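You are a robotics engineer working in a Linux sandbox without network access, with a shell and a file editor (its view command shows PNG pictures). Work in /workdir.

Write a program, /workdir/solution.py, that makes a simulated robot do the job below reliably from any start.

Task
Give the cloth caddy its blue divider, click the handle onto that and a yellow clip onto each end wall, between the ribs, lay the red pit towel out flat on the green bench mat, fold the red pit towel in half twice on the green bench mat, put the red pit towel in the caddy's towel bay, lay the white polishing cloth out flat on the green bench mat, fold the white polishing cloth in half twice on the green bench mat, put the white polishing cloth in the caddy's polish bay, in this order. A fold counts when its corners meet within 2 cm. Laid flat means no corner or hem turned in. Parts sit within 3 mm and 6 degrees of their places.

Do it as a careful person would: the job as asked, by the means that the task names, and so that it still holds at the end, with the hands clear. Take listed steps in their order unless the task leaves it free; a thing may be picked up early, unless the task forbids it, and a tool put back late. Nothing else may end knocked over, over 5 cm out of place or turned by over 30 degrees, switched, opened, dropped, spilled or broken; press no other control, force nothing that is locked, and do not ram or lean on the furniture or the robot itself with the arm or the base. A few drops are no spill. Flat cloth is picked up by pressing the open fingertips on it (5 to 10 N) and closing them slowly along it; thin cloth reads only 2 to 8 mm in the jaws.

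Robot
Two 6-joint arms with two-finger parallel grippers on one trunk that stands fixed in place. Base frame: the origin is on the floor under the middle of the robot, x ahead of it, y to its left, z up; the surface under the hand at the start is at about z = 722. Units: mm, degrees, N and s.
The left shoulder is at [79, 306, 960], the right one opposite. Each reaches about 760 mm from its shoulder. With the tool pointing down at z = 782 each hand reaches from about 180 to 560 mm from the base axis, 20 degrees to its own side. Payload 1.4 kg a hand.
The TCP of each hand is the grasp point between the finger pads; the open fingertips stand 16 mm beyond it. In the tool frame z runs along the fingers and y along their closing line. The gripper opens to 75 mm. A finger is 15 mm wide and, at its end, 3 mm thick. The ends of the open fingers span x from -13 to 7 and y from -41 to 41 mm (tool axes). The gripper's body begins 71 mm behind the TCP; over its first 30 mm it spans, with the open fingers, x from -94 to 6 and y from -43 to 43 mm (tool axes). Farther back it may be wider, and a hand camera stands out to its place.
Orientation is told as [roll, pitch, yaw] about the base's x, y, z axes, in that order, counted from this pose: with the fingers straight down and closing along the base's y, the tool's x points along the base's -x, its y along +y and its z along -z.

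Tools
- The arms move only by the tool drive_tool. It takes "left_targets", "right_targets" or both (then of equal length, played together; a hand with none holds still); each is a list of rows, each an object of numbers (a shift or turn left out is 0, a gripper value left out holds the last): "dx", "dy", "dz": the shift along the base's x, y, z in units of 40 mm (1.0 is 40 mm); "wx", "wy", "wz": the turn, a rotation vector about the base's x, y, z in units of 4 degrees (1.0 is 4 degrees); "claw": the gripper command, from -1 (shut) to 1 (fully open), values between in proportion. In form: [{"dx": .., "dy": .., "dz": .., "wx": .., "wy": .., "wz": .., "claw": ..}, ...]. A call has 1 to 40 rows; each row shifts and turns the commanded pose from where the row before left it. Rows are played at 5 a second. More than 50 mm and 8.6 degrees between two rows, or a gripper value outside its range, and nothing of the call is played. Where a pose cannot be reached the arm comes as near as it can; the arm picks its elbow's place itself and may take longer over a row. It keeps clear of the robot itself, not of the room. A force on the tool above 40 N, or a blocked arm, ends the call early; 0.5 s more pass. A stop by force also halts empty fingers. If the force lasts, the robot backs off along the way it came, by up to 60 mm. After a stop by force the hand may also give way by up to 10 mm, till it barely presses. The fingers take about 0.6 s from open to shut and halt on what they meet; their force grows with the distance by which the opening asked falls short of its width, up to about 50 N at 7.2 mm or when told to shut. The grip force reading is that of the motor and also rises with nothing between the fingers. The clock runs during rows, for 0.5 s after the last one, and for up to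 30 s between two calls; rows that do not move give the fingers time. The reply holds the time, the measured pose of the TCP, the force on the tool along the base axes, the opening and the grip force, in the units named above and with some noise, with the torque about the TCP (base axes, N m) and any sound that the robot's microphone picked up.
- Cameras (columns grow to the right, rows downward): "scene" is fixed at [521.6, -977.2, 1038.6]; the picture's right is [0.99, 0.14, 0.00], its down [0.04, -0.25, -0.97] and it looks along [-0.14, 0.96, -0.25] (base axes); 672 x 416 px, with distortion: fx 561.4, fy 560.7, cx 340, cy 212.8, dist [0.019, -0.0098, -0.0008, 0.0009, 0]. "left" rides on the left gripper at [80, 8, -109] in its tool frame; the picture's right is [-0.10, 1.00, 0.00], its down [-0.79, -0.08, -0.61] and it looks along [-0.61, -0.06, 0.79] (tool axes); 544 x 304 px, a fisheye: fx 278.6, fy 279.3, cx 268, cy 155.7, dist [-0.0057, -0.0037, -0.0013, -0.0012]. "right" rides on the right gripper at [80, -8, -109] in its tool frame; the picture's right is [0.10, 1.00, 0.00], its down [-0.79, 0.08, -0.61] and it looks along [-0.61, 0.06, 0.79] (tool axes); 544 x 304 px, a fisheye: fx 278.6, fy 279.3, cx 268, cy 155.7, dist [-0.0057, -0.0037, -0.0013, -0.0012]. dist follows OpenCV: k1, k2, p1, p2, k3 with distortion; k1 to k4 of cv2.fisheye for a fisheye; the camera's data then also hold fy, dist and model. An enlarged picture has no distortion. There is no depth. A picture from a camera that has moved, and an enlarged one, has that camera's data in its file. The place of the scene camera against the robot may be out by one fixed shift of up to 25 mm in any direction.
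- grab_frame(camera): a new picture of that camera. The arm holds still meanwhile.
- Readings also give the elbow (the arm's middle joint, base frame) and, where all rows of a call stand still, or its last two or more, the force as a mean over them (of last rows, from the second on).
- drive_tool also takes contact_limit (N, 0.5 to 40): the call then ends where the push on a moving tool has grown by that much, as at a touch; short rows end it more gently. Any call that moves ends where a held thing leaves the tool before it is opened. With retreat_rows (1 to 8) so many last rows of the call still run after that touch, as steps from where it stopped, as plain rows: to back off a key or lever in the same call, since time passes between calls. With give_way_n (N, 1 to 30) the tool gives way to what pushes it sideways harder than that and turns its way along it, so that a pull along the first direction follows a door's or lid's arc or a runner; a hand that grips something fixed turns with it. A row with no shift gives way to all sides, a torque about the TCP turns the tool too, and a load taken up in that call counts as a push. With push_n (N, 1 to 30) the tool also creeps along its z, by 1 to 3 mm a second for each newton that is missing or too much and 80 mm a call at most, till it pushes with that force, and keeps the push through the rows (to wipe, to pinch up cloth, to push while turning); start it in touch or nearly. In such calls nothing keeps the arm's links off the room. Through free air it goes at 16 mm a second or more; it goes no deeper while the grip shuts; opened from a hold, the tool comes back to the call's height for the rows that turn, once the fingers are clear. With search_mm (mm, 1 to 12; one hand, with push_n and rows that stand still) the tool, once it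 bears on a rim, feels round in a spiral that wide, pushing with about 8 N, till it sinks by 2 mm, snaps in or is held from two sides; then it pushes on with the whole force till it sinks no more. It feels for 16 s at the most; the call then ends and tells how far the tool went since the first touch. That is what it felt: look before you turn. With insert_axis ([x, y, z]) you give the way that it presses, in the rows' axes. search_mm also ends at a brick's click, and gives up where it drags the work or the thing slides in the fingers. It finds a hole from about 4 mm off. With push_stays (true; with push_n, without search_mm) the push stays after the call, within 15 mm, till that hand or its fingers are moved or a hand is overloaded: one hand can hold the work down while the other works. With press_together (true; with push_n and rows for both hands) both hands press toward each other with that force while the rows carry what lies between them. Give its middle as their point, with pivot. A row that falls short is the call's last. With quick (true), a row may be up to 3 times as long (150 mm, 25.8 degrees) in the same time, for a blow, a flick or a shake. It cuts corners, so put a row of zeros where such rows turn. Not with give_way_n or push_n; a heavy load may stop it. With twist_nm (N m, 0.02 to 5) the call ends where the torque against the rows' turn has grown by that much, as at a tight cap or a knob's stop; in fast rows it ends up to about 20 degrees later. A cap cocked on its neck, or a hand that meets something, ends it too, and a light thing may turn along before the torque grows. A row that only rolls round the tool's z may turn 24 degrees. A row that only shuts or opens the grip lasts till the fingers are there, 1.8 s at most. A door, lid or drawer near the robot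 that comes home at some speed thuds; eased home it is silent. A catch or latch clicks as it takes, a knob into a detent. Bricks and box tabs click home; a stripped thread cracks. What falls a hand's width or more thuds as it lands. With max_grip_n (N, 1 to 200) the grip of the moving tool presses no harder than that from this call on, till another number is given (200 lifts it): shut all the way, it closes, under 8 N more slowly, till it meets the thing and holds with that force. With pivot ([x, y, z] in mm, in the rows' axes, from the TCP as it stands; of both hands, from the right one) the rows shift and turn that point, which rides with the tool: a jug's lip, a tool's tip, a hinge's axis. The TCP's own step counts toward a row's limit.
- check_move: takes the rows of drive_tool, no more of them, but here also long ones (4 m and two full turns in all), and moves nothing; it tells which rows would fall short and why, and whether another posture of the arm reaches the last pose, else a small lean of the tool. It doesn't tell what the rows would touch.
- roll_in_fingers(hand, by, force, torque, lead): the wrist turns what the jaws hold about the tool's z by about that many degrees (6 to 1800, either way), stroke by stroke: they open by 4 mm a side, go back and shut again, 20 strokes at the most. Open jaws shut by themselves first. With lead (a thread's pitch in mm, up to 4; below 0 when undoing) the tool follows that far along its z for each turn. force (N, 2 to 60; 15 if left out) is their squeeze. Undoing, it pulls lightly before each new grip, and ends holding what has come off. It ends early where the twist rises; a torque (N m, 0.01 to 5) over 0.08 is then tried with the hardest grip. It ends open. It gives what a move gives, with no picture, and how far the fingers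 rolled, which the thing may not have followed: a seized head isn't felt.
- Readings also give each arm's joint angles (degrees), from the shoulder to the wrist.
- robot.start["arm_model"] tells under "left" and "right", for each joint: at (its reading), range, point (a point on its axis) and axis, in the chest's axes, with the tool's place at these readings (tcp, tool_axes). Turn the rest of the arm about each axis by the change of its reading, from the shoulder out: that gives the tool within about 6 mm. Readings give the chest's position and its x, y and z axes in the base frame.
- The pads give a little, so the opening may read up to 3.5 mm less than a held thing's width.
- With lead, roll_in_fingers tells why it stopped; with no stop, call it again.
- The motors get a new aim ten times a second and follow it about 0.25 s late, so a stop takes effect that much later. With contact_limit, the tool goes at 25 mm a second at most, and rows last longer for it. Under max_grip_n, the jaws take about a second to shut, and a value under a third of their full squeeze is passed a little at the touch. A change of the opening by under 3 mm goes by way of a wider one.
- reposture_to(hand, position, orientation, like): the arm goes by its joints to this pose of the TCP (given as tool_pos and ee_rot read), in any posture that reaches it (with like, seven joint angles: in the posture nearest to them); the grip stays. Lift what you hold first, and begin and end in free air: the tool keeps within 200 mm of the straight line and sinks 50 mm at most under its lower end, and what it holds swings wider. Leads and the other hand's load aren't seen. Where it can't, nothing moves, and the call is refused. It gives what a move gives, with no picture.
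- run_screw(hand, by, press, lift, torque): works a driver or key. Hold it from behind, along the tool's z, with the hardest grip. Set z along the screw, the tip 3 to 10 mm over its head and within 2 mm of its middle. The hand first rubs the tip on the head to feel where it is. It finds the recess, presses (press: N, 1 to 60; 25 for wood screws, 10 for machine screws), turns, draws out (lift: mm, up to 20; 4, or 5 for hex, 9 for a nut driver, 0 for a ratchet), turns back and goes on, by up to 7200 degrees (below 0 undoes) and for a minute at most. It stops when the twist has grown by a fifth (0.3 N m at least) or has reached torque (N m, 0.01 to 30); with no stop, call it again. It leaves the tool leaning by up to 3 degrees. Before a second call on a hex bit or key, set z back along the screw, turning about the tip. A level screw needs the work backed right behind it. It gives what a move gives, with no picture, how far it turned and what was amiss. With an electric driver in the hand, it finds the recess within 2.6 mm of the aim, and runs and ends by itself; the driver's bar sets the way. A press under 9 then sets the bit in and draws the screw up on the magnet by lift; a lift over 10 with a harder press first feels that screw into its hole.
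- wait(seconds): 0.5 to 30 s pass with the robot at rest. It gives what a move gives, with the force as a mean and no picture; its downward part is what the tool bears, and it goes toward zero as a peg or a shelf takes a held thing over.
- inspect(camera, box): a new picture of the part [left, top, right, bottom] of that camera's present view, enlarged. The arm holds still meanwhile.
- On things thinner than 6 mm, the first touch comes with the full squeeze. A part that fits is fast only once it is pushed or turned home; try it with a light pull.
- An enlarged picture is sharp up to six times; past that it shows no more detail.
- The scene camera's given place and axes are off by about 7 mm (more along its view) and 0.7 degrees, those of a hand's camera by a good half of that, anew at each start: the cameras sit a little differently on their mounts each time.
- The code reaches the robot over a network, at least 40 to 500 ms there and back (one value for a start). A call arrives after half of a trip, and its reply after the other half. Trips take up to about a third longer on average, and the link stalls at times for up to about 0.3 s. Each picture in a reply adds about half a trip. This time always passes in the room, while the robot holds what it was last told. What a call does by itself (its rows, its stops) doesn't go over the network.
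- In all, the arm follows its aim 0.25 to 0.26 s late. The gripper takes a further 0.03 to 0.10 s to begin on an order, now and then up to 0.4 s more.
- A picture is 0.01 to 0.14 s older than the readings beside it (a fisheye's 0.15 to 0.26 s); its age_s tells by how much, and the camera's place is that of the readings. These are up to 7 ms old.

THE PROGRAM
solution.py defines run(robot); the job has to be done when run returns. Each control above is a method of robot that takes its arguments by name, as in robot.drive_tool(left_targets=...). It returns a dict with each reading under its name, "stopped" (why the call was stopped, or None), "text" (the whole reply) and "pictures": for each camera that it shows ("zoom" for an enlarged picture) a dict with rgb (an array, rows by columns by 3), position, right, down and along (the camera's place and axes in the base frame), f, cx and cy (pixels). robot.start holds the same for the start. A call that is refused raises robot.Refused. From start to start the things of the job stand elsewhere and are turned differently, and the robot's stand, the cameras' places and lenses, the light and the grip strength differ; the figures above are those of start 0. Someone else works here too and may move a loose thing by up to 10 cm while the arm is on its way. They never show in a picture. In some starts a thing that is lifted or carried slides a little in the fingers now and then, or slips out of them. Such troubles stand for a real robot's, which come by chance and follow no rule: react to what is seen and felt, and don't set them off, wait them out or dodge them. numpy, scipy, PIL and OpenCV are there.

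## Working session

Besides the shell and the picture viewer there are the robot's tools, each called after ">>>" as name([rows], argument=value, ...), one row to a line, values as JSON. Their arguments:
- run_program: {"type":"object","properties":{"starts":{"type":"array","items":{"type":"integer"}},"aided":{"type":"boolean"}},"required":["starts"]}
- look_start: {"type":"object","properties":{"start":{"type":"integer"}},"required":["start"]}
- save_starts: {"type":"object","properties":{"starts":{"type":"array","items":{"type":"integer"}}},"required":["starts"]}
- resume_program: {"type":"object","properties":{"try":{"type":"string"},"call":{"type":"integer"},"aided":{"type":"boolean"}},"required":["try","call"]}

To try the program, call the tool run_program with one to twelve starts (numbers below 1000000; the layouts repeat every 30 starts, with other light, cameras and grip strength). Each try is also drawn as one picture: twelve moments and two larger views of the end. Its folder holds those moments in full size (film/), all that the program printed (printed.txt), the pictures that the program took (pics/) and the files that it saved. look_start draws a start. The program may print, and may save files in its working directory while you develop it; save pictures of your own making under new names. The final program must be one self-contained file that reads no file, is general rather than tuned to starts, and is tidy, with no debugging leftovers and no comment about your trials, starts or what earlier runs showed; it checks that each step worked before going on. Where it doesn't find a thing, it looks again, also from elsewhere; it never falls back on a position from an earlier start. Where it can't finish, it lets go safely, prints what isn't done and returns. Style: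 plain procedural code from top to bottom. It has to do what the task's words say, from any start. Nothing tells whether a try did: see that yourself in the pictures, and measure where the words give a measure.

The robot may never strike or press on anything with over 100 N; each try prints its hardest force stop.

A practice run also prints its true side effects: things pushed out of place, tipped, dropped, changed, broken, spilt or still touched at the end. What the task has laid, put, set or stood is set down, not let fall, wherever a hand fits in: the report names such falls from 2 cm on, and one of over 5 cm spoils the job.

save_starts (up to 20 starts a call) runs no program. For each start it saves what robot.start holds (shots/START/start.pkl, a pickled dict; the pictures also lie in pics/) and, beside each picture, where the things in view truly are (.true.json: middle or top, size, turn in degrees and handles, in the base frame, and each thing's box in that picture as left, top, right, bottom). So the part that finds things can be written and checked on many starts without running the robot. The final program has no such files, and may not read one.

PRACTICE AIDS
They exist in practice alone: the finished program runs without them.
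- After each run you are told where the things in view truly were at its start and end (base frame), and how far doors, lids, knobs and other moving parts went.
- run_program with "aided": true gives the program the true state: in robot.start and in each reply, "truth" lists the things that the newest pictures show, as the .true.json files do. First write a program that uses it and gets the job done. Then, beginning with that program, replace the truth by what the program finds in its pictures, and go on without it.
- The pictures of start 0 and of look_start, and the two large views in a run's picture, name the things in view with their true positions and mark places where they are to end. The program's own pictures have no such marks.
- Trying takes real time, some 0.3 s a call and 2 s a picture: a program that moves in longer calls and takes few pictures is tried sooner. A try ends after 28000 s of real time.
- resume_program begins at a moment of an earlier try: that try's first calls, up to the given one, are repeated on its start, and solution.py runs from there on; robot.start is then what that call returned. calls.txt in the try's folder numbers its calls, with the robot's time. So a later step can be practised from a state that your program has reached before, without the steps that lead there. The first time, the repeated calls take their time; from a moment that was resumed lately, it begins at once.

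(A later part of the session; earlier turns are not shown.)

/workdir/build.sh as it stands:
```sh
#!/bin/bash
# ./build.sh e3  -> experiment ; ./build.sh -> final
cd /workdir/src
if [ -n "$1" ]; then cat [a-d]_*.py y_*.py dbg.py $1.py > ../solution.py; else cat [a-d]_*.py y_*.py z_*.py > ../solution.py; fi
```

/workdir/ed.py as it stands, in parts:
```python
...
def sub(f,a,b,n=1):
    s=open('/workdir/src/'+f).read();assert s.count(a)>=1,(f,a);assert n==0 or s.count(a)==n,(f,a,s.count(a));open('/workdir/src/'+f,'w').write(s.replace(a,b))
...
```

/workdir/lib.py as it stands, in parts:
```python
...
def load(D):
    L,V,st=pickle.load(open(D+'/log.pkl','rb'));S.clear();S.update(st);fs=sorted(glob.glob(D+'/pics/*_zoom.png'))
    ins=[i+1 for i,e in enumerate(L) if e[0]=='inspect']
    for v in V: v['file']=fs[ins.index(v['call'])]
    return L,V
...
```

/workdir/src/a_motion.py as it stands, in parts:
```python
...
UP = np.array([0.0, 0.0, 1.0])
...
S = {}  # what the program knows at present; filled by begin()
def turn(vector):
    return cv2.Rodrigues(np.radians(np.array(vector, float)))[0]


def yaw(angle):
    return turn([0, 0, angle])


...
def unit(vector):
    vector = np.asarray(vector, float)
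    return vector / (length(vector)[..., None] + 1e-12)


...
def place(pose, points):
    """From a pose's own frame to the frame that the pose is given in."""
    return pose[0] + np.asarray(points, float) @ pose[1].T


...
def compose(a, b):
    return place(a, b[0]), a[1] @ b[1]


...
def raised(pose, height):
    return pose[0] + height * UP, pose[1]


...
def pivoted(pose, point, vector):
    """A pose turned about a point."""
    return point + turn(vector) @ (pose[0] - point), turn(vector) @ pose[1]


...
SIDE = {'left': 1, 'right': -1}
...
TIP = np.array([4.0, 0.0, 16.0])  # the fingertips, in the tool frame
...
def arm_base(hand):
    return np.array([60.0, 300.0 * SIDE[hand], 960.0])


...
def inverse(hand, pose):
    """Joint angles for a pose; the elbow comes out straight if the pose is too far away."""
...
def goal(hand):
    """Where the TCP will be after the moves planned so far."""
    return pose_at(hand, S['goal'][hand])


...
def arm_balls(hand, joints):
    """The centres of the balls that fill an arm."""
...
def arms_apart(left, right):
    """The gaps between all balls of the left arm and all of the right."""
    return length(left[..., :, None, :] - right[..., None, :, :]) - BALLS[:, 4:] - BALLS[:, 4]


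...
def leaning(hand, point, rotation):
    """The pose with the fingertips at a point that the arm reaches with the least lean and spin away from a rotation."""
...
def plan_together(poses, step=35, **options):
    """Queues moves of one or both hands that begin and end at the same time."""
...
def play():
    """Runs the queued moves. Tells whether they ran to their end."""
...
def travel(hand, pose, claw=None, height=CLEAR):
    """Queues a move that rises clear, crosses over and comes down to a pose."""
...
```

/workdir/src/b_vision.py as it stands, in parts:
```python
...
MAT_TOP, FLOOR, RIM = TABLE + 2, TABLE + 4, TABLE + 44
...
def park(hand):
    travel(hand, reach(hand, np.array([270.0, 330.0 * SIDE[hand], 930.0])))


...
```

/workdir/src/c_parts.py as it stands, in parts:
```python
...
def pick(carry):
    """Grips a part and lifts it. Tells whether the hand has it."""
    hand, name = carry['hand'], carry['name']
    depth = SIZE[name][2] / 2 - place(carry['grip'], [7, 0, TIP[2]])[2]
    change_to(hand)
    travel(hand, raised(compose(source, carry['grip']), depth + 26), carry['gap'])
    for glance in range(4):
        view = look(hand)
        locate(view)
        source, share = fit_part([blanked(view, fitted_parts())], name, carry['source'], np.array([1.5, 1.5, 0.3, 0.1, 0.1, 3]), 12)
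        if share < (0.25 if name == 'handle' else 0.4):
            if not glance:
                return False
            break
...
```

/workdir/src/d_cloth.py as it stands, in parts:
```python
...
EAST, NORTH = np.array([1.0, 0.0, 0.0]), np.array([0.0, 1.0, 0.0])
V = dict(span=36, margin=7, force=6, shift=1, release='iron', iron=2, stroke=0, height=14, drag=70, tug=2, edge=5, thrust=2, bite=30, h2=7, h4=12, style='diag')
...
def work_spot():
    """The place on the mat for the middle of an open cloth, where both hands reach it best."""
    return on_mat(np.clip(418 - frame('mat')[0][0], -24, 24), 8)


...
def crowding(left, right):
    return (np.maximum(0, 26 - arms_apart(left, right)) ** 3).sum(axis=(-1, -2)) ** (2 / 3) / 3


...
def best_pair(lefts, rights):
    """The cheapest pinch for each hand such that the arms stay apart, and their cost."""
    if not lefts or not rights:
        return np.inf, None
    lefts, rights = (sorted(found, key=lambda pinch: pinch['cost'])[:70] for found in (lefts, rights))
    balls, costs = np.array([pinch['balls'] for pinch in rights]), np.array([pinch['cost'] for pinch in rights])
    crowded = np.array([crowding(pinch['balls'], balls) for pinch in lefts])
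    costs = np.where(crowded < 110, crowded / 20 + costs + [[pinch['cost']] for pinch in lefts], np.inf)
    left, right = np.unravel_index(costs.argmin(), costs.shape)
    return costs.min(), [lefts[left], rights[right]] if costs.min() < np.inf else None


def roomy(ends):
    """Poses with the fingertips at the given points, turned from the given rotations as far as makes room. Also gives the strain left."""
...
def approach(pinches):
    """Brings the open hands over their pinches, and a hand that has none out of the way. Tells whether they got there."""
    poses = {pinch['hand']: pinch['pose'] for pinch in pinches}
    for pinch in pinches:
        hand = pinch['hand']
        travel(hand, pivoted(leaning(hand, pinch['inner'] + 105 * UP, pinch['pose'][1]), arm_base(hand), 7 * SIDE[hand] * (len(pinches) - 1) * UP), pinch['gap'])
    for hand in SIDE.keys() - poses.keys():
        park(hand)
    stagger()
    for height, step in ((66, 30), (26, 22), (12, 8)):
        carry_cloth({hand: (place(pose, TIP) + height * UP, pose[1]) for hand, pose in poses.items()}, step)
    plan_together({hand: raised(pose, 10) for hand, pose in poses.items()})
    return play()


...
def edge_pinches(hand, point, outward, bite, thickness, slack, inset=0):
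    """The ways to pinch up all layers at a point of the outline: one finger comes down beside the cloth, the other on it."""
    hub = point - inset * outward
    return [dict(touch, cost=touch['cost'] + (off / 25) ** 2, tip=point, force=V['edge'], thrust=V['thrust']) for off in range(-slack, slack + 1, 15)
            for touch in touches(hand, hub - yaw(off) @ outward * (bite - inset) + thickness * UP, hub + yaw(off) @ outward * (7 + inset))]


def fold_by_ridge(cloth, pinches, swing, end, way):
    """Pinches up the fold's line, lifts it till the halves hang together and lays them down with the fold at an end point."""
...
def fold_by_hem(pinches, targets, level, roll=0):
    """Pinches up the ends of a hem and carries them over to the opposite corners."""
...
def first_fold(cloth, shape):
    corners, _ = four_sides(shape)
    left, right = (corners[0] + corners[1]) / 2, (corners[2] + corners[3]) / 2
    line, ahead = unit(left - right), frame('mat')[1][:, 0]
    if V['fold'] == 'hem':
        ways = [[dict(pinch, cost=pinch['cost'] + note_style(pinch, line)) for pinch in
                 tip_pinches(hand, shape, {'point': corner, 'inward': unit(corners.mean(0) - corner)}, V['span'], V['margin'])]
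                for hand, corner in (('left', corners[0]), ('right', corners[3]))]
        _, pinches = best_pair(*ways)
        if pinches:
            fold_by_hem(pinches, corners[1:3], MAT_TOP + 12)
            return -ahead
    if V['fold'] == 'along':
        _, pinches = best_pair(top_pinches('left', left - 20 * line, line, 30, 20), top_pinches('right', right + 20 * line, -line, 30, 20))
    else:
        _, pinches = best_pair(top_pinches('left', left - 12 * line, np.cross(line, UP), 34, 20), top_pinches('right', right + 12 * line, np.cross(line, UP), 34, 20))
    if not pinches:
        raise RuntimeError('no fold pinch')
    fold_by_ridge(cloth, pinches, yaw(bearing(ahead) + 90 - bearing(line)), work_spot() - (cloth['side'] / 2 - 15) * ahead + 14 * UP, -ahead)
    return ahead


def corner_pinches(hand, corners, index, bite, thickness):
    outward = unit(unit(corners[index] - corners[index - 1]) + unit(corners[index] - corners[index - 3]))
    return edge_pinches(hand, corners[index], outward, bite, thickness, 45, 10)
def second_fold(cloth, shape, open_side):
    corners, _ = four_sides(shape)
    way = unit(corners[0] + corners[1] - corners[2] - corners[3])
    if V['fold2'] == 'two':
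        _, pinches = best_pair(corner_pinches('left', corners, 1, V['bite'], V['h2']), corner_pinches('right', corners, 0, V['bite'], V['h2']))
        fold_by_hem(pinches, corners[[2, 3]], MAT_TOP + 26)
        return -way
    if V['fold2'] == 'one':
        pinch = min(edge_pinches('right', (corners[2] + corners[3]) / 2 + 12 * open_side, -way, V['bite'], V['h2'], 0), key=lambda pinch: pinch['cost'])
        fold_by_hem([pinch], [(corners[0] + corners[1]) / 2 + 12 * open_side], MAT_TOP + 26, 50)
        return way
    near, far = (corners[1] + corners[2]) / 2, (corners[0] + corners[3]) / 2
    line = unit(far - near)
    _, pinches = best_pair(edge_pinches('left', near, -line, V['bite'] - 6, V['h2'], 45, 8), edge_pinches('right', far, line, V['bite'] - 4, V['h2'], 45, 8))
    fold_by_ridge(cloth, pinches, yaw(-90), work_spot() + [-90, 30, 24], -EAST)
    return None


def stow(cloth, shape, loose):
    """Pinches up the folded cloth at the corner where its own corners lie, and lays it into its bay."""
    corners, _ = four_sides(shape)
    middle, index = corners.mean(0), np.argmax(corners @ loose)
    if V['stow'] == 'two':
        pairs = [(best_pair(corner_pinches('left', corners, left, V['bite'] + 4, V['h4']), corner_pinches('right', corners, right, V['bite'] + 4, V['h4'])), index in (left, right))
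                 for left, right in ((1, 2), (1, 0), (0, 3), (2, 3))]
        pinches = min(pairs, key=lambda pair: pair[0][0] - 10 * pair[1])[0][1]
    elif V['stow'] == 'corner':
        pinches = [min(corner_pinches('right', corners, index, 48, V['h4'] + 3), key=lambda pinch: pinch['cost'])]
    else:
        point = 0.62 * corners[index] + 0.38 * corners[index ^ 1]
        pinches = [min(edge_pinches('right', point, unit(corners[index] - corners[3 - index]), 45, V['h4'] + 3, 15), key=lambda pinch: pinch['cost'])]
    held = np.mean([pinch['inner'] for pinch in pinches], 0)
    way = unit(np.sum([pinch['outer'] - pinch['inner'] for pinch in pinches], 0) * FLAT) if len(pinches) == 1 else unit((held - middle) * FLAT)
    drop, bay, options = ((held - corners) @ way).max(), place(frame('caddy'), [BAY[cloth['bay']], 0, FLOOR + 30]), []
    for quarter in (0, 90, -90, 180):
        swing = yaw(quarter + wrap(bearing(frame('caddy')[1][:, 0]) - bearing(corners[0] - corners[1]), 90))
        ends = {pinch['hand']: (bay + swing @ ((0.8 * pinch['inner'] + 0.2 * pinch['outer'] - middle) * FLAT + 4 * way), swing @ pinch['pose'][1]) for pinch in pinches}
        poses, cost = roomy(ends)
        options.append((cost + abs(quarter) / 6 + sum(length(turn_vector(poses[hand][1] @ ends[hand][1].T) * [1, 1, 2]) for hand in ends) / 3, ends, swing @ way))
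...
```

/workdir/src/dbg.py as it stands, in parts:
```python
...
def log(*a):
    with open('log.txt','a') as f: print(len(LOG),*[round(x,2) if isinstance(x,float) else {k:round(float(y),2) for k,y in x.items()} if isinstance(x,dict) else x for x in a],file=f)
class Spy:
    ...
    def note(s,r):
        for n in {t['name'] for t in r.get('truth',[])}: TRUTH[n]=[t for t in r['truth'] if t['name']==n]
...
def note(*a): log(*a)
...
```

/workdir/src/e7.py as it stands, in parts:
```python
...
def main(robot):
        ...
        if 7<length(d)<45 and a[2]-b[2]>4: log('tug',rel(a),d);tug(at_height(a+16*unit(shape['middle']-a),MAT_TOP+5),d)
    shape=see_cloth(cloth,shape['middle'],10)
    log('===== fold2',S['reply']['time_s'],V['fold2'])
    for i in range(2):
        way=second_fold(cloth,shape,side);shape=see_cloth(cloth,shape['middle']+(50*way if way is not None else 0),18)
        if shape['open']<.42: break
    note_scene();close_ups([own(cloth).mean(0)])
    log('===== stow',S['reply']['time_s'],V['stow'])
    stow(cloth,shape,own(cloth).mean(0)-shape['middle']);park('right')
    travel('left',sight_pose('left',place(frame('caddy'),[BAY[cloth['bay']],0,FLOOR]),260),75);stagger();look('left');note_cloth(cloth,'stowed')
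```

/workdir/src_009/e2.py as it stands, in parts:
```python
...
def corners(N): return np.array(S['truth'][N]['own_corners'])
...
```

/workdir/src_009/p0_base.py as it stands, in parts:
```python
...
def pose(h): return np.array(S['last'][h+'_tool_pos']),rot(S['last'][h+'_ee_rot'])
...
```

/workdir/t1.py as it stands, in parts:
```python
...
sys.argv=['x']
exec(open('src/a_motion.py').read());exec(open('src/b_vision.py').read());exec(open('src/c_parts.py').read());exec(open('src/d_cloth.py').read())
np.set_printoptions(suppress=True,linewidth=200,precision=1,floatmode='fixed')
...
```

```bash
cd /workdir; cat mock.py ed.py cl.sh
```

```text
"""Dry run of solution.py against a kinematic stand-in with a crude renderer (no physics)."""
import sys,os,pickle,json,time,copy,traceback,numpy as np,cv2
from scipy.spatial.transform import Rotation as Rot
M={};exec(open('/workdir/src/a_motion.py').read()+open('/workdir/src/b_vision.py').read(),M);globals().update({k:v for k,v in M.items() if k[0]!='_'})
class Robot:
    class Refused(Exception): pass
    def __init__(s,n):
        s.start=pickle.load(open(f'/workdir/shots/{n%30}/start.pkl','rb'));th={};s.rng=np.random.default_rng(n)
        for c in ['scene','left','right']:
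            for t in json.load(open(f'/workdir/shots/{n%30}/pics/000_{c}.true.json'))['things']: th[(t['name'],str(t.get('centre')))]=t
        s.start['truth']=list(th.values());s.st={k:copy.deepcopy(v) for k,v in s.start.items() if k!='pictures'};s.st['text']='';s.n=0;s.low=1e9;s.lim={};s.near={}
        s.cmd={h:(np.array(s.st[h+'_tool_pos']),Rot.from_euler('xyz',s.st[h+'_ee_rot'],degrees=True).as_matrix()@DOWN) for h in SIDE}
        s.q={h:inverse(h,s.cmd[h]) for h in SIDE};s.err={h:ARM_GUESS+ARM_SPREAD*s.rng.normal(size=21)*.8 for h in SIDE}
        s.mount={h:compose(invert(s.cmd[h]),picture_pose(s.start['pictures'][h])) for h in SIDE}
        T={t['name']:t for t in s.st['truth']};s.T=T;s.cad=np.array(T['cloth caddy']['centre'])*FLAT;s.mat=s.cad+[-25,-268,0]
        s.parts=[dict(name=t['name'],pose=(np.array(t['centre']),yaw(t['yaw'])),size=np.array(t['size']),held=None) for t in s.st['truth'] if t['name'] in('blue divider','carrying handle','yellow label clip')]
        s.cloth={k:np.array(T[k]['corners'])*FLAT+726*UP for k in('red pit towel','white polishing cloth') if k in T};s.hold={};s.done={k:0 for k in s.cloth}
    def true(s,h): return compose(base_error(h,s.err[h]),forward(h,s.q[h]+joint_error(s.err[h],s.q[h])-PLAY*np.tanh((inverse(h,s.cmd[h])-s.q[h])/.3)))
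    def room(s,h):
        t=s.true(h);r=place(t,TIP)[2]-724.5
        for P in s.parts:
            if P['held'] and P['held'][0]==h:
                c=compose(t,P['held'][1])[0];x,y,_=abs(c-s.cad);k=P['name'][0]
                r=min(r,c[2]-(757 if k=='b' else 788 if k=='c' and x<6 and y<20 else 761 if k=='y' and x>160 and y<20 else 733))
        if len(s.hold)==2:
            d=length(place(s.true('left'),TIP)-place(s.true('right'),TIP));s.d0=getattr(s,'d0',None) or d;r=min(r,s.d0+4-d+(99 if getattr(s,'long',0) and s.row<s.rows-5 else 0))
        else: s.d0=None
        return r
    def upd(s):
        for P,t in zip(s.parts,[t for t in s.st['truth'] if t['name'] in('blue divider','carrying handle','yellow label clip')]): t['centre']=P['pose'][0].tolist();t['yaw']=bearing(P['pose'][1][:,0])
    def reply(s): s.upd();s.n+=1;assert s.n<3000;return dict(copy.deepcopy(s.st),pictures={})
    def wait(s,seconds): s.st['time_s']+=seconds;return s.reply()
    def relay(s,k):
        s.done[k]+=1;d=s.done[k];a=130 if k[0]=='r' else 125
        P=[[[-130,60],[-70,60],[-50,130],[110,-60],[60,-110]],[[-a,a],[a-50,a],[a,a-50],[a,-a],[-a,-a]],[[-a,a],[a,a],[a,-a],[-a,-a]],[[-a,a],[0,a],[0,-a],[-a,-a]],[[-a,0],[0,0],[0,-a],[-a,-a]]]
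        if d<=5: p=np.array(P[d-1])+s.mat[:2]
        else: p=np.array(P[2])/2+s.cad[:2]+[89 if k[0]=='r' else -89,0]
        s.cloth[k]=np.c_[p,[727]*len(p)];s.T[k]['own_corners']=s.cloth[k][[0,2,3,4] if d<3 else [0,1,2,3]].tolist();s.T[k]['lies_open']=[.5,.9,1,.5,.25,.25][min(d,6)-1]
    def drive_tool(s,**k):
        ns={len(k[h+'_targets']) for h in SIDE if h+'_targets' in k};assert len(ns)==1 and 1<=min(ns)<=40,ns
        s.st['text']='';s.long=min(ns)>8;s.d0=getattr(s,'d0',None);json.dumps(k,allow_nan=False);q=3 if k.get('quick') else 1
        for i in range(min(ns)):
          s.row,s.rows=i,min(ns)
          for h in SIDE:
            if h+'_targets' not in k: continue
            r=k[h+'_targets'][i]
            d=40*np.array([r.get(a,0) for a in('dx','dy','dz')],float);w=4*np.array([r.get(a,0) for a in('wx','wy','wz')],float)
            assert np.linalg.norm(d)<=50*q and np.linalg.norm(w)<=8.6*q and abs(r.get('claw',0))<=1,(d,w)
            s.cmd[h]=(s.cmd[h][0]+d,turn(w)@s.cmd[h][1]);c=inverse(h,s.cmd[h]);b=(DEAD_BAND-PLAY)*s.rng.uniform(.9,1.2,6)
            if (c<JOINT_LOW-[5,5,12,5,5,5]).any() or (c>JOINT_HIGH+3.9).any(): s.lim.setdefault('>'.join([x.name for x in traceback.extract_stack()][3:-3]),(s.n,h,c.round().tolist()))
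            q0=s.q[h].copy();q1=np.clip(q0,c-b,c+b);r0=s.room(h)
            for a_ in np.arange(1,11)/10 if r0<60 else [1]:
                s.q[h]=q0+a_*(q1-q0)
                if s.room(h)<min(0,r0)-1e-9: a_-=.1;s.q[h]=q0+a_*(q1-q0);break
            if a_<1:
                for P in s.parts:
                    if P['held'] and P['name'][0]!='b' and P['pose'][0][2]>750 and not P.get('snap') and s.st[h+'_opening']<30: P['snap']=1;s.st['text']='heard: snap'
            p,R=forward(h,s.q[h]);t=s.true(h);tip=place(t,TIP);s.low=min(s.low,tip[2])
            s.st[h+'_tool_pos']=list(p.round(1));s.st[h+'_ee_rot']=list(Rot.from_matrix(R@DOWN).as_euler('xyz',degrees=True).round(1))
            if 'claw' in r:
                g=37.5*(r['claw']+1)
                for P in s.parts:
                    wd=abs(t[1][:,1]@P['pose'][1]).round()@np.minimum(P['size'],70)
                    if P['held'] and P['held'][0]==h:
                        if g>wd: P['held']=None
                        else: g=wd-1;P['pose']=compose(t,P['held'][1])
                    elif g<wd<=s.st[h+'_opening'] and (abs(local(P['pose'],tip))<P['size']/2+6).all(): P['held']=(h,compose(invert(t),P['pose']));g=wd-1
                if g<3 and h not in s.hold and s.st[h+'_opening']>=3 and tip[2]<740:
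                    for n_,C in s.cloth.items():
                        if cv2.pointPolygonTest(np.float32(C[:,:2]),tuple(map(float,tip[:2])),True)>-25: s.hold[h]=n_
                if h in s.hold:
                    if g>8:
                        n_=s.hold.pop(h)
                        if not s.hold: s.relay(n_)
                    else: g=3
                s.st[h+'_opening']=g
          B={h:arm_balls(h,inverse(h,s.cmd[h])) for h in SIDE};who='>'.join([x.name for x in traceback.extract_stack()][3:-3])
          for nm,val,lim in(('arms',arms_apart(B['left'],B['right']).min(),14),('beam',min(map(trunk_room,B.values())),5)):
            if val<s.near.get((nm,who),(lim,))[0]: s.near[nm,who]=(round(val),s.n+1,i)
        s.st['time_s']+=.2*min(ns)+.8
        return s.reply()
    def grab_frame(s,camera): s.n+=1;return dict(stopped=None,text='',truth=s.st['truth'],pictures={camera:s.start['pictures'][camera]})
    def inspect(s,camera,box):
        h=camera;s.n+=1;s.st['time_s']+=.4
        if h=='scene': return dict(stopped=None,text='',truth=s.st['truth'],pictures={'zoom':s.start['pictures'][h]})
        a=(np.array([[x,y] for x in np.linspace(box[0],box[2],3) for y in np.linspace(box[1],box[3],3)])-[268,155.7])/278.6;r=length(a)[:,None]+1e-9;a=a/r*np.tan(r)
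        f=544/np.ptp(a,axis=0).max();c=272-f*(a.max(0)+a.min(0))/2;e=s.err[h];t=s.true(h)
        v=dict(camera=compose(t,(s.mount[h][0]+e[6:9],turn(e[9:12])@s.mount[h][1])),f=f*3,centre=(c-.4)*3+1);im=np.full((1632,1632,3),190,np.uint8)
        def draw(P,col,hull=True):
            P=np.array(P,float)
            if hull: P=(P[:,None,None]+(P[None,:,None]-P[:,None,None])*np.linspace(0,1,30)[:,None]).reshape(-1,3);P=P[local(v['camera'],P)[:,2]>15]
            if len(P)>2: u=project(v,P).round().astype(np.int32);cv2.fillPoly(im,[cv2.convexHull(u) if hull else u],col)
        draw(box_corners([700,1800,0],s.mat+[155,200,722]),(205,170,115));draw(box_corners([320,330,0],s.mat+724*UP),(85,145,112))
        draw(box_corners(CADDY,s.cad+743.8*UP),(165,168,172))
        for x in(-69,109): draw(box_corners(LABEL,s.cad+[x,0,726.6]),(70,70,72))
        draw(box_corners([40,130,4],s.cad+[165,-193,724]),(130,130,132))
        for n_,C in s.cloth.items(): draw(C,(205,75,68) if n_[0]=='r' else (215,215,210),False)
        for P in sorted(s.parts,key=lambda P:-length(P['pose'][0]-v['camera'][0])):
            if P['name'][0]=='b': [draw(place(P['pose'],b),(30,165,210)) for b in(box_corners([171,4,40],[0,0,-11]),box_corners([70,4,22],[0,0,20]))]
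            else: draw(place(P['pose'],box_corners(P['size']-.6)),(45,44,43) if P['name'][0]=='c' else (235,205,45))
        for sd in(-1,1): draw(place(t,finger_points(s.st[h+'_opening'],sd)[::1][[0,2,15,17,-1,-3,-16,-18]]*[1,1,1]-np.array([[0,0,0],[0,sd*1.4,0]]+[[0,0,0]]*2+[[0,sd*12,0],[0,0,0],[0,sd*12,0],[0,0,0]])),(65,65,63))
        im=cv2.GaussianBlur(cv2.resize(im,(544,544),interpolation=cv2.INTER_AREA),(0,0),.7);cv2.imwrite('pics/%03d_zoom.png'%s.n,im[...,::-1])
        p,R=compose(forward(h,s.q[h]),s.mount[h])
        return dict(stopped=None,text='',truth=s.st['truth'],pictures={'zoom':dict(rgb=im,position=p,right=R[:,0],down=R[:,1],along=R[:,2],f=f,cx=c[0],cy=c[1])})
for n in map(int,sys.argv[1:]):
    d=f'/tmp/mock_start{n}';os.system(f'rm -rf {d}; mkdir -p {d}/pics');os.chdir(d);G={'__name__':'solution'};t=time.time()
    exec(compile(open('/workdir/solution.py').read(),'/workdir/solution.py','exec'),G);r=Robot(n)
    try: G['run'](r)
    except Exception: traceback.print_exc()
    print(n,'calls',r.n,'sim s',round(r.st['time_s']),'lowest',round(r.low),'cpu',round(time.time()-t,1),list(r.lim.items())[:2],r.near,flush=True);os.system('grep -A14 EXC log.txt 2>/dev/null|grep -v "\\^"|tail -8')
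import re
def sub(f,a,b,n=1):
    s=open('/workdir/src/'+f).read();assert s.count(a)>=1,(f,a);assert n==0 or s.count(a)==n,(f,a,s.count(a));open('/workdir/src/'+f,'w').write(s.replace(a,b))
def setdef(f,name,new):
    s=open('/workdir/src/'+f).read();m=re.search(r'^def '+name+r'\(.*?\n\n\n',s,re.S|re.M);assert m,name
    open('/workdir/src/'+f,'w').write(s[:m.start()]+(new.strip('\n')+'\n\n\n' if new.strip() else '')+s[m.end():])
#!/bin/bash
# compact cloth log
grep -v "locate\|fingertips\| lifted \|hardest press" runs/$1/log.txt | sed -e 's/ hand out of reach, approached as far as the arm can: row [0-9]* (/ OOR /g; s/the arm would meet the //g; s/lay_flat>//; s/, /,/g' | cut -c1-${2:-150}
```

```bash
cd /workdir; python3 - <<'E'
from ed import *
sub('c_parts.py',"travel(hand, raised(compose(source, carry['grip']), depth + 26), carry['gap'])","travel(hand, raised(compose(carry['source'], carry['grip']), depth + 26), carry['gap'])")
sub('d_cloth.py',"""        fold_by_hem(pinches, corners[[2, 3]], MAT_TOP + 26)
        return -way
    if V['fold2'] == 'one':
        pinch = min(edge_pinches('right', (corners[2] + corners[3]) / 2 + 12 * open_side, -way, V['bite'], V['h2'], 0), key=lambda pinch: pinch['cost'])
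        fold_by_hem([pinch], [(corners[0] + corners[1]) / 2 + 12 * open_side], MAT_TOP + 26, 50)
        return way
    near, far = (corners[1] + corners[2]) / 2, (corners[0] + corners[3]) / 2
    line = unit(far - near)
    _, pinches = best_pair(edge_pinches('left', near, -line, V['bite'] - 6, V['h2'], 45, 8), edge_pinches('right', far, line, V['bite'] - 4, V['h2'], 45, 8))
    fold_by_ridge(cloth, pinches, yaw(-90), work_spot() + [-90, 30, 24], -EAST)
    return None
""","""        if pinches:
            fold_by_hem(pinches, corners[[2, 3]], MAT_TOP + 26)
            return -way
    if V['fold2'] == 'drape':
        near, far = (corners[1] + corners[2]) / 2, (corners[0] + corners[3]) / 2
        line = unit(far - near)
        _, pinches = best_pair(edge_pinches('left', near, -line, V['bite'] - 6, V['h2'], 45, 8), edge_pinches('right', far, line, V['bite'] - 4, V['h2'], 45, 8))
        if pinches:
            fold_by_ridge(cloth, pinches, yaw(-90), work_spot() + [-90, 30, 24], -EAST)
            return None
    note('fold2 by one hand')
    pinch = min(edge_pinches('right', (corners[2] + corners[3]) / 2 + 12 * open_side, -way, V['bite'], V['h2'], 0), key=lambda pinch: pinch['cost'])
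    fold_by_hem([pinch], [(corners[0] + corners[1]) / 2 + 12 * open_side], MAT_TOP + 26, 50)
    return way
""")
sub('d_cloth.py',"""    elif V['stow'] == 'corner':
""","""    if V['stow'] == 'corner':
""")
sub('d_cloth.py',"""    else:
        point = 0.62""","""    elif V['stow'] == 'side' or not pinches:
        point = 0.62""")
E
./build.sh e7; timeout 560 python3 mock.py 2 25 4 5 7 18
```

```text
2 calls 103 sim s 249 lowest 724 cpu 13.5 [('survey>calibrate_on>look>look', (22, 'left', [-29.0, 47.0, 46.0, 87.0, 90.0, 23.0]))] {('arms', 'second_fold>fold_by_hem>pinch_up>approach'): (-20, 83, 23), ('arms', 'stow>carried'): (4, 97, 28), ('arms', 'stow'): (-10, 99, 16), ('arms', 'stow>drop_cloth'): (7, 100, 2), ('arms', 'look>look'): (-4, 101, 5)}
25 calls 98 sim s 229 lowest 723 cpu 10.8 [] {('arms', 'second_fold>fold_by_hem>pinch_up>approach'): (5, 78, 18), ('arms', 'second_fold>fold_by_hem>pinch_up'): (9, 79, 13)}
4 calls 102 sim s 233 lowest 724 cpu 12.0 [] {('arms', 'lay_flat>spread>pinch_up>approach'): (11, 51, 21), ('arms', 'lay_flat>spread>pinch_up'): (-8, 52, 6)}
5 calls 103 sim s 247 lowest 724 cpu 14.2 [] {('arms', 'stow'): (10, 99, 15), ('arms', 'stow>drop_cloth'): (10, 100, 0), ('arms', 'look>look'): (-5, 101, 2)}
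7 calls 108 sim s 247 lowest 724 cpu 13.5 [] {('beam', 'second_fold>fold_by_hem>pinch_up>approach'): (-5, 88, 35), ('beam', 'second_fold>fold_by_hem>pinch_up'): (-14, 90, 2), ('beam', 'second_fold>fold_by_hem>carried'): (-5, 91, 0), ('arms', 'second_fold>fold_by_hem>carried'): (10, 91, 20), ('arms', 'second_fold>fold_by_hem>smooth_out>drop_cloth'): (12, 93, 0), ('arms', 'see_cloth>look>look'): (13, 94, 3)}
18 calls 103 sim s 235 lowest 724 cpu 12.1 [] {}
```

```bash
cd /workdir; cat > t33.py <<'E'
# per-row arm gaps of a logged call: python3 t33.py dir call
import sys,pickle,numpy as np
M={};exec(open('/workdir/src/a_motion.py').read(),M);globals().update({k:v for k,v in M.items() if k[0]!='_'})
L=pickle.load(open(sys.argv[1]+'/log.pkl','rb'))[0]
for n in map(int,sys.argv[2:]):
    e=L[n-1];cmd=dict(e[3]);k=e[1];print(n,e[4]);rows=[]
    N=max(len(v) for v in k.values())
    for i in range(N-1,-1,-1):
        B={h:arm_balls(h,inverse(h,cmd[h])) for h in SIDE};g=arms_apart(B['left'],B['right'])
        rows.append((i,round(g.min()),[int(x) for x in np.unravel_index(g.argmin(),g.shape)],round(min(map(trunk_room,B.values()))),[place(cmd[h],TIP).round().astype(int).tolist()+[round(inverse(h,cmd[h])[5])] for h in SIDE]))
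        for h in SIDE:
            if h+'_targets' in k:
                r=k[h+'_targets'][i];cmd[h]=(cmd[h][0]-40*np.array([r[a] for a in('dx','dy','dz')]),turn(-4*np.array([r[a] for a in('wx','wy','wz')]))@cmd[h][1])
    for r in rows[::-1]:
        if r[1]<22 or r[3]<6 or r[0]==N-1: print(*r)
E
python3 t33.py /tmp/mock_start2 83 97 99; python3 t33.py /tmp/mock_start4 51 52;  python3 t33.py /tmp/mock_start7 88 90
```

```text
83 second_fold>fold_by_hem>pinch_up>approach
19 11 [7, 16] 119 [[358, 26, 837, 77], [436, -116, 839, 65]]
20 -1 [7, 16] 117 [[362, 9, 833, 83], [436, -116, 839, 65]]
21 -11 [7, 16] 115 [[367, -7, 828, 89], [436, -116, 839, 65]]
22 -20 [7, 16] 115 [[371, -24, 823, 95], [436, -116, 839, 65]]
23 -20 [7, 16] 115 [[371, -24, 823, 95], [436, -116, 839, 65]]
24 6 [7, 16] 92 [[365, -25, 819, 93], [434, -103, 831, 65]]
33 24 [16, 16] 45 [[315, -34, 718, 95], [415, -60, 731, 66]]
97 stow>carried
14 20 [12, 16] 118 [[440, -81, 919, -30], [454, -169, 934, 87]]
26 19 [20, 20] 76 [[517, 67, 912, -41], [579, 55, 935, 55]]
27 13 [15, 16] 77 [[521, 75, 912, -42], [588, 65, 933, 53]]
28 4 [15, 16] 78 [[525, 84, 912, -42], [597, 75, 932, 51]]
99 stow
0 13 [15, 16] 63 [[518, 85, 883, -38], [594, 74, 906, 50]]
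1 13 [15, 16] 62 [[518, 85, 880, -35], [594, 71, 902, 49]]
2 16 [15, 16] 64 [[518, 85, 877, -32], [594, 69, 898, 48]]
3 21 [15, 16] 68 [[517, 85, 874, -28], [595, 67, 894, 46]]
4 5 [15, 16] 63 [[521, 77, 857, -36], [591, 73, 866, 49]]
5 5 [15, 16] 62 [[519, 78, 846, -41], [591, 73, 857, 50]]
6 7 [15, 16] 64 [[517, 79, 835, -47], [590, 73, 849, 50]]
7 15 [15, 16] 62 [[518, 62, 831, -39], [594, 56, 850, 44]]
8 11 [15, 16] 73 [[523, 58, 834, -35], [592, 45, 842, 41]]
9 12 [15, 16] 67 [[519, 52, 825, -39], [591, 38, 836, 39]]
10 14 [15, 16] 64 [[516, 45, 816, -43], [589, 32, 829, 36]]
12 12 [12, 16] 74 [[514, 66, 798, -48], [592, 66, 822, 43]]
13 7 [15, 16] 84 [[515, 83, 800, -56], [592, 75, 814, 45]]
14 0 [15, 16] 109 [[522, 87, 802, -65], [590, 77, 794, 44]]
15 -7 [15, 16] 97 [[521, 88, 799, -53], [592, 78, 797, 45]]
16 -10 [15, 16] 90 [[520, 89, 797, -45], [593, 79, 799, 46]]
17 -7 [15, 16] 86 [[519, 91, 795, -38], [594, 80, 802, 47]]
18 1 [15, 16] 87 [[518, 93, 792, -32], [595, 80, 804, 47]]
19 10 [15, 16] 90 [[517, 94, 789, -27], [596, 81, 806, 48]]
20 19 [15, 16] 97 [[515, 96, 787, -21], [597, 82, 809, 49]]
22 21 [15, 16] 130 [[517, 100, 784, -15], [594, 90, 800, 49]]
23 11 [20, 20] 155 [[520, 102, 784, -14], [589, 97, 788, 48]]
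24 11 [20, 20] 166 [[519, 105, 782, -19], [589, 99, 781, 49]]
25 12 [20, 20] 178 [[519, 109, 780, -24], [589, 101, 774, 51]]
26 14 [20, 20] 187 [[518, 114, 774, -28], [591, 104, 774, 51]]
27 16 [20, 20] 189 [[516, 118, 768, -32], [593, 107, 774, 51]]
28 19 [20, 20] 191 [[515, 123, 761, -36], [594, 110, 775, 51]]
34 4 [17, 16] 191 [[508, 145, 742, -73], [597, 137, 760, 65]]
35 0 [17, 16] 193 [[509, 148, 739, -78], [598, 141, 763, 67]]
36 7 [10, 16] 191 [[509, 151, 736, -84], [599, 144, 766, 68]]
51 lay_flat>spread>pinch_up>approach
20 19 [12, 11] 12 [[265, -131, 738, -19], [269, -336, 726, -56]]
21 11 [12, 11] 12 [[265, -131, 736, -19], [269, -336, 725, -56]]
52 lay_flat>spread>pinch_up
0 13 [12, 11] 14 [[268, -138, 733, -19], [269, -335, 722, -56]]
1 13 [12, 11] 14 [[268, -138, 730, -19], [269, -335, 718, -56]]
2 13 [12, 11] 14 [[268, -138, 727, -19], [269, -335, 715, -56]]
3 3 [12, 11] 12 [[265, -131, 717, -19], [268, -333, 713, -56]]
4 -4 [12, 11] 10 [[262, -124, 707, -19], [267, -331, 711, -56]]
5 -7 [12, 11] 10 [[262, -124, 707, -19], [274, -332, 712, -56]]
6 -8 [12, 11] 10 [[262, -124, 707, -19], [281, -334, 713, -57]]
7 -7 [12, 11] 10 [[262, -124, 707, -19], [281, -336, 714, -58]]
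8 -6 [12, 11] 10 [[262, -124, 707, -19], [280, -337, 714, -58]]
9 -6 [12, 11] 10 [[262, -124, 707, -19], [280, -337, 714, -58]]
10 -5 [12, 11] 10 [[262, -124, 707, -19], [281, -338, 714, -58]]
11 -5 [12, 11] 10 [[262, -124, 707, -19], [282, -338, 714, -58]]
12 -5 [12, 11] 10 [[262, -124, 707, -19], [282, -338, 714, -58]]
13 -5 [12, 11] 10 [[262, -124, 707, -19], [282, -338, 714, -58]]
88 second_fold>fold_by_hem>pinch_up>approach
18 20 [18, 20] 53 [[328, -29, 827, 53], [390, -112, 823, 72]]
19 20 [18, 20] 53 [[328, -29, 827, 53], [390, -112, 823, 72]]
29 22 [5, 1] -3 [[270, -50, 749, 38], [374, -62, 745, 69]]
30 22 [5, 1] -1 [[269, -49, 748, 43], [374, -62, 743, 69]]
31 26 [5, 1] 1 [[268, -48, 747, 48], [374, -62, 741, 69]]
34 27 [5, 1] 0 [[270, -48, 736, 48], [378, -60, 732, 72]]
35 30 [5, 1] -5 [[270, -48, 735, 51], [378, -60, 731, 71]]
90 second_fold>fold_by_hem>pinch_up
1 28 [5, 1] -5 [[268, -49, 736, 50], [380, -57, 734, 72]]
2 25 [5, 1] -14 [[269, -53, 746, 50], [378, -58, 741, 72]]
```

```bash
cd /workdir; python3 - <<'E'
from ed import *
sub('d_cloth.py',"""    for pinch in pinches:
        hand = pinch['hand']
        travel(hand, pivoted(leaning(hand, pinch['inner'] + 105 * UP, pinch['pose'][1]), arm_base(hand), 7 * SIDE[hand] * (len(pinches) - 1) * UP), pinch['gap'])
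""","""    apart = {hand: pivoted(raised(pose, 105), arm_base(hand), 7 * SIDE[hand] * (len(poses) - 1) * UP) for hand, pose in poses.items()}
    ends = {hand: (place(pose, TIP), pose[1]) for hand, pose in apart.items()}
    above = roomy(ends)[0] if len(ends) == 2 else {hand: leaning(hand, *end) for hand, end in ends.items()}
    for pinch in pinches:
        travel(pinch['hand'], above[pinch['hand']], pinch['gap'])
""")
sub('d_cloth.py',"""    crowded = np.array([crowding(pinch['balls'], balls) for pinch in lefts])
    costs = np.where(crowded < 110, crowded / 20 + costs""","""    gaps = np.array([arms_apart(pinch['balls'], balls).min(axis=(1, 2)) for pinch in lefts])
    costs = np.where(gaps > 12, (np.maximum(0, 45 - gaps) / 14) ** 2 + costs""")
sub('e7.py',"park('right')\n","plan_together({h:pivoted(raised(goal(h),40*(goal(h)[0][2]<850)),arm_base(h),9*SIDE[h]*UP) for h in SIDE});park('right');play()\n")
E
./build.sh e7; (timeout 560 python3 mock.py 2 25 4 5 7 18 >/tmp/m1 &  timeout 560 python3 mock.py 3 6 24 10 17 29 > /tmp/m2; wait); cat /tmp/m1 /tmp/m2
```

```text
2 calls 102 sim s 249 lowest 724 cpu 14.1 [('survey>calibrate_on>look>look', (22, 'left', [-29.0, 47.0, 46.0, 87.0, 90.0, 23.0]))] {('arms', 'stow'): (-7, 99, 8), ('arms', 'stow>drop_cloth'): (9, 101, 0), ('arms', ''): (13, 102, 0)}
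    try: main(Spy(robot))
  File "/workdir/solution.py", line 2041, in main
    travel('left',sight_pose('left',place(frame('caddy'),[BAY[cloth['bay']],0,FLOOR]),260),75);stagger();look('left');note_cloth(cloth,'stowed')
  File "/workdir/solution.py", line 336, in stagger
    rows = {hand: [(S['command'][hand], S['queue'][hand][0][1])] + S['queue'][hand] for hand in SIDE}
IndexError: list index out of range

102 END sim 249.4 real 14.01 cpu 14.09
25 calls 96 sim s 230 lowest 723 cpu 10.2 [] {('arms', 'second_fold>fold_by_hem>pinch_up>approach'): (11, 78, 25), ('beam', 'second_fold>fold_by_hem>pinch_up>approach'): (-7, 78, 25), ('beam', 'second_fold>fold_by_hem>pinch_up'): (3, 80, 2), ('beam', 'second_fold>fold_by_hem>carried'): (-7, 81, 6)}
    try: main(Spy(robot))
  File "/workdir/solution.py", line 2041, in main
    travel('left',sight_pose('left',place(frame('caddy'),[BAY[cloth['bay']],0,FLOOR]),260),75);stagger();look('left');note_cloth(cloth,'stowed')
  File "/workdir/solution.py", line 336, in stagger
    rows = {hand: [(S['command'][hand], S['queue'][hand][0][1])] + S['queue'][hand] for hand in SIDE}
IndexError: list index out of range

96 END sim 230.2 real 10.18 cpu 24.24
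4 calls 100 sim s 231 lowest 724 cpu 11.0 [] {}
    try: main(Spy(robot))
  File "/workdir/solution.py", line 2041, in main
    travel('left',sight_pose('left',place(frame('caddy'),[BAY[cloth['bay']],0,FLOOR]),260),75);stagger();look('left');note_cloth(cloth,'stowed')
  File "/workdir/solution.py", line 336, in stagger
    rows = {hand: [(S['command'][hand], S['queue'][hand][0][1])] + S['queue'][hand] for hand in SIDE}
IndexError: list index out of range

100 END sim 231.4 real 10.9 cpu 34.88
5 calls 101 sim s 247 lowest 724 cpu 13.3 [] {('arms', 'second_fold>fold_by_hem>pinch_up>approach'): (9, 83, 16), ('arms', 'second_fold>fold_by_hem>pinch_up'): (9, 84, 13), ('arms', 'stow'): (10, 99, 14), ('arms', 'stow>drop_cloth'): (13, 100, 0), ('arms', ''): (8, 101, 0)}
    try: main(Spy(robot))
  File "/workdir/solution.py", line 2041, in main
    travel('left',sight_pose('left',place(frame('caddy'),[BAY[cloth['bay']],0,FLOOR]),260),75);stagger();look('left');note_cloth(cloth,'stowed')
  File "/workdir/solution.py", line 336, in stagger
    rows = {hand: [(S['command'][hand], S['queue'][hand][0][1])] + S['queue'][hand] for hand in SIDE}
IndexError: list index out of range

101 END sim 247.4 real 13.2 cpu 47.69
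7 calls 106 sim s 247 lowest 724 cpu 12.8 [] {('beam', 'second_fold>fold_by_hem>pinch_up>approach'): (-6, 88, 29), ('beam', 'second_fold>fold_by_hem>pinch_up'): (-14, 90, 2), ('beam', 'second_fold>fold_by_hem>carried'): (-5, 91, 0), ('arms', 'see_cloth>look>look'): (13, 94, 3)}
    try: main(Spy(robot))
  File "/workdir/solution.py", line 2041, in main
    travel('left',sight_pose('left',place(frame('caddy'),[BAY[cloth['bay']],0,FLOOR]),260),75);stagger();look('left');note_cloth(cloth,'stowed')
  File "/workdir/solution.py", line 336, in stagger
    rows = {hand: [(S['command'][hand], S['queue'][hand][0][1])] + S['queue'][hand] for hand in SIDE}
IndexError: list index out of range

106 END sim 246.6 real 12.74 cpu 60.13
18 calls 103 sim s 249 lowest 724 cpu 13.3 [] {('arms', 'stow>carried'): (12, 98, 31), ('arms', 'stow'): (-30, 101, 21)}
    try: main(Spy(robot))
  File "/workdir/solution.py", line 2041, in main
    travel('left',sight_pose('left',place(frame('caddy'),[BAY[cloth['bay']],0,FLOOR]),260),75);stagger();look('left');note_cloth(cloth,'stowed')
  File "/workdir/solution.py", line 336, in stagger
    rows = {hand: [(S['command'][hand], S['queue'][hand][0][1])] + S['queue'][hand] for hand in SIDE}
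IndexError: list index out of range

103 END sim 249.2 real 13.19 cpu 73.21
3 calls 100 sim s 229 lowest 724 cpu 10.6 [] {}
    try: main(Spy(robot))
  File "/workdir/solution.py", line 2041, in main
    travel('left',sight_pose('left',place(frame('caddy'),[BAY[cloth['bay']],0,FLOOR]),260),75);stagger();look('left');note_cloth(cloth,'stowed')
  File "/workdir/solution.py", line 336, in stagger
    rows = {hand: [(S['command'][hand], S['queue'][hand][0][1])] + S['queue'][hand] for hand in SIDE}
IndexError: list index out of range

100 END sim 229.0 real 10.58 cpu 10.9
6 calls 102 sim s 246 lowest 724 cpu 12.8 [] {('beam', 'stow'): (5, 100, 19), ('arms', ''): (-3, 102, 5)}
    try: main(Spy(robot))
  File "/workdir/solution.py", line 2041, in main
    travel('left',sight_pose('left',place(frame('caddy'),[BAY[cloth['bay']],0,FLOOR]),260),75);stagger();look('left');note_cloth(cloth,'stowed')
  File "/workdir/solution.py", line 336, in stagger
    rows = {hand: [(S['command'][hand], S['queue'][hand][0][1])] + S['queue'][hand] for hand in SIDE}
IndexError: list index out of range

102 END sim 245.8 real 12.74 cpu 23.3
24 calls 98 sim s 231 lowest 723 cpu 10.6 [] {('arms', 'see_cloth>look>look'): (12, 86, 1)}
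    try: main(Spy(robot))
  File "/workdir/solution.py", line 2041, in main
    travel('left',sight_pose('left',place(frame('caddy'),[BAY[cloth['bay']],0,FLOOR]),260),75);stagger();look('left');note_cloth(cloth,'stowed')
  File "/workdir/solution.py", line 336, in stagger
    rows = {hand: [(S['command'][hand], S['queue'][hand][0][1])] + S['queue'][hand] for hand in SIDE}
IndexError: list index out of range

98 END sim 231.2 real 10.58 cpu 33.8
10 calls 190 sim s 337 lowest 724 cpu 13.7 [] {}
    if START not in PLAN: return assemble()
  File "/workdir/solution.py", line 2001, in assemble
    log('=====',n,e,S['reply']['time_s']);mount(h,n,e)
  File "/workdir/solution.py", line 1280, in mount
    sources, loose = find_parts(hand, name)
  File "/workdir/solution.py", line 945, in find_parts
    raise RuntimeError(f'no loose {name} was found standing upright')
RuntimeError: no loose clip was found standing upright
17 calls 179 sim s 318 lowest 723 cpu 12.8 [] {}
29 calls 192 sim s 331 lowest 724 cpu 12.6 [] {}
    if START not in PLAN: return assemble()
  File "/workdir/solution.py", line 2001, in assemble
    log('=====',n,e,S['reply']['time_s']);mount(h,n,e)
  File "/workdir/solution.py", line 1280, in mount
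    sources, loose = find_parts(hand, name)
  File "/workdir/solution.py", line 945, in find_parts
    raise RuntimeError(f'no loose {name} was found standing upright')
RuntimeError: no loose clip was found standing upright
```

```bash
cd /workdir; python3 - <<'E'
from ed import *
sub('a_motion.py',"""    rows = {hand: [(S['command'][hand], S['queue'][hand][0][1])]""","""    if not all(S['queue'].values()):
        return
    rows = {hand: [(S['command'][hand], S['queue'][hand][0][1])]""")
E
./build.sh e7; grep -v "locate\|line" /tmp/mock_start10/log.txt | grep -A45 "===== clip 1" | cut -c1-140; timeout 200 python3 mock.py 3
```

```text
105 ===== clip 1 176.8
110 spot clip 0.76
110 fit clip 1.0 err [-0.0  0.2  0.0] -0.06 tilt 0 0.0
110 spot clip 0.12
110 carry right clip cost 0.0 w 11.0 tilt -0.0 [-3.0  0.0 -4.0] [ 347.9 -161.8  733.0]
110 carry left clip cost 9.88 w 36.0 tilt 50.0 [ 0.0 11.3 -2.4] [638.6  46.7 761.0]
113 fit clip 1.0 err [-0.2  0.3  0.1] 0.04 tilt 0 0.0
115 fit clip 1.0 err [-0.1  0.4  0.1] -0.2 tilt 0 0.01
115 before grip clip felt [ 3.4  4.3 22.8] true [ 0.1 -0.4 -0.1] 33.0 0
116 at grip [-0.0  1.0  0.3] [0.7, 1.0, -0.6]
117 closed 10.0
120 fit clip 1.0 err [0.8 0.7 0.0] 0.25 tilt 0 0.97
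125 fit clip 1.0 err [-0.6  0.6  0.5] -1.59 tilt 0 0.01
128 fit clip 1.0 err [-0.9  0.7  0.4] -1.42 tilt 0 0.01
128 before grip clip felt [ 1.4 -2.2 23.0] true [ 0.9 -0.7 -0.4] -30.87 0
129 at grip [ 0.2  3.0 -0.3] [-0.6, -0.2, -0.4]
130 closed 35.0
133 fit clip 0.88 err [-0.8  3.2  0.3] -0.74 tilt 0 1.19
137 above clip felt [ 1.8 -1.1 19.0] true [ 2.6 -3.6 19.1] -0.14 0
138 dipped clip felt [-1.6  0.3  7.8] true [-0.7 -2.2  8.1] -0.2 0
139 lower 0.0 [ 0.1  0.2 -0.2] [-0.6, -0.2, -0.4]
140 lower 7 [ 0.5 -0.1  0.2] [-0.6, -0.2, -0.4]
140 pushed clip felt [ 0.4 -0.5  0.1] true [ 1.2 -3.0  0.4] -0.19 0
141 lower 13 [ 0.5 -0.1  0.2] [-0.6, -0.2, -0.4]
141 pushed clip felt [ 0.4 -0.5  0.1] true [ 1.2 -3.0  0.4] -0.19 0
142 released clip felt 0 true [-1.0 -5.4 -1.1] -0.74 0
147 fit clip 1.0 err [-0.5  0.2  0.4] 0.48 tilt 0 1.21
147 fit clip 1.0 err [-0.5  0.3  0.5] 0.38 tilt 0 1.33
149 press [-27.3  11.7 -44.5] [-0.6, -0.2, -0.4]
150 pressed clip felt 0 true [-0.7 -5.4 -1.1] -0.74 0
155 fit clip 1.0 err [-0.4  0.3  0.3] 0.49 tilt 0 1.16
155 fit clip 1.0 err [-0.4  0.3  0.3] 0.39 tilt 0 1.31
157 press [-27.5  11.5 -45.0] [-0.6, -0.2, -0.4]
158 pressed clip felt 0 true [-0.7 -5.4 -1.1] -0.74 0
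163 fit clip 1.0 err [-0.5  0.3  0.4] 0.6 tilt 0 0.98
163 fit clip 1.0 err [-0.5  0.3  0.4] 0.48 tilt 0 1.14
165 press [-26.6  11.9 -45.1] [-0.6, -0.2, -0.4]
166 pressed clip felt 0 true [-0.7 -5.4 -1.1] -0.74 0
171 fit clip 1.0 err [-0.8  0.4  0.7] 0.55 tilt 0 1.07
171 fit clip 1.0 err [-0.8  0.4  0.7] 0.44 tilt 0 1.26
176 spot clip 0.12
176 spot clip 0.12
180 spot clip 0.13
180 spot clip 0.13
182 spot clip 0.16
182 spot clip 0.16
3 calls 103 sim s 233 lowest 724 cpu 9.6 [] {}
```

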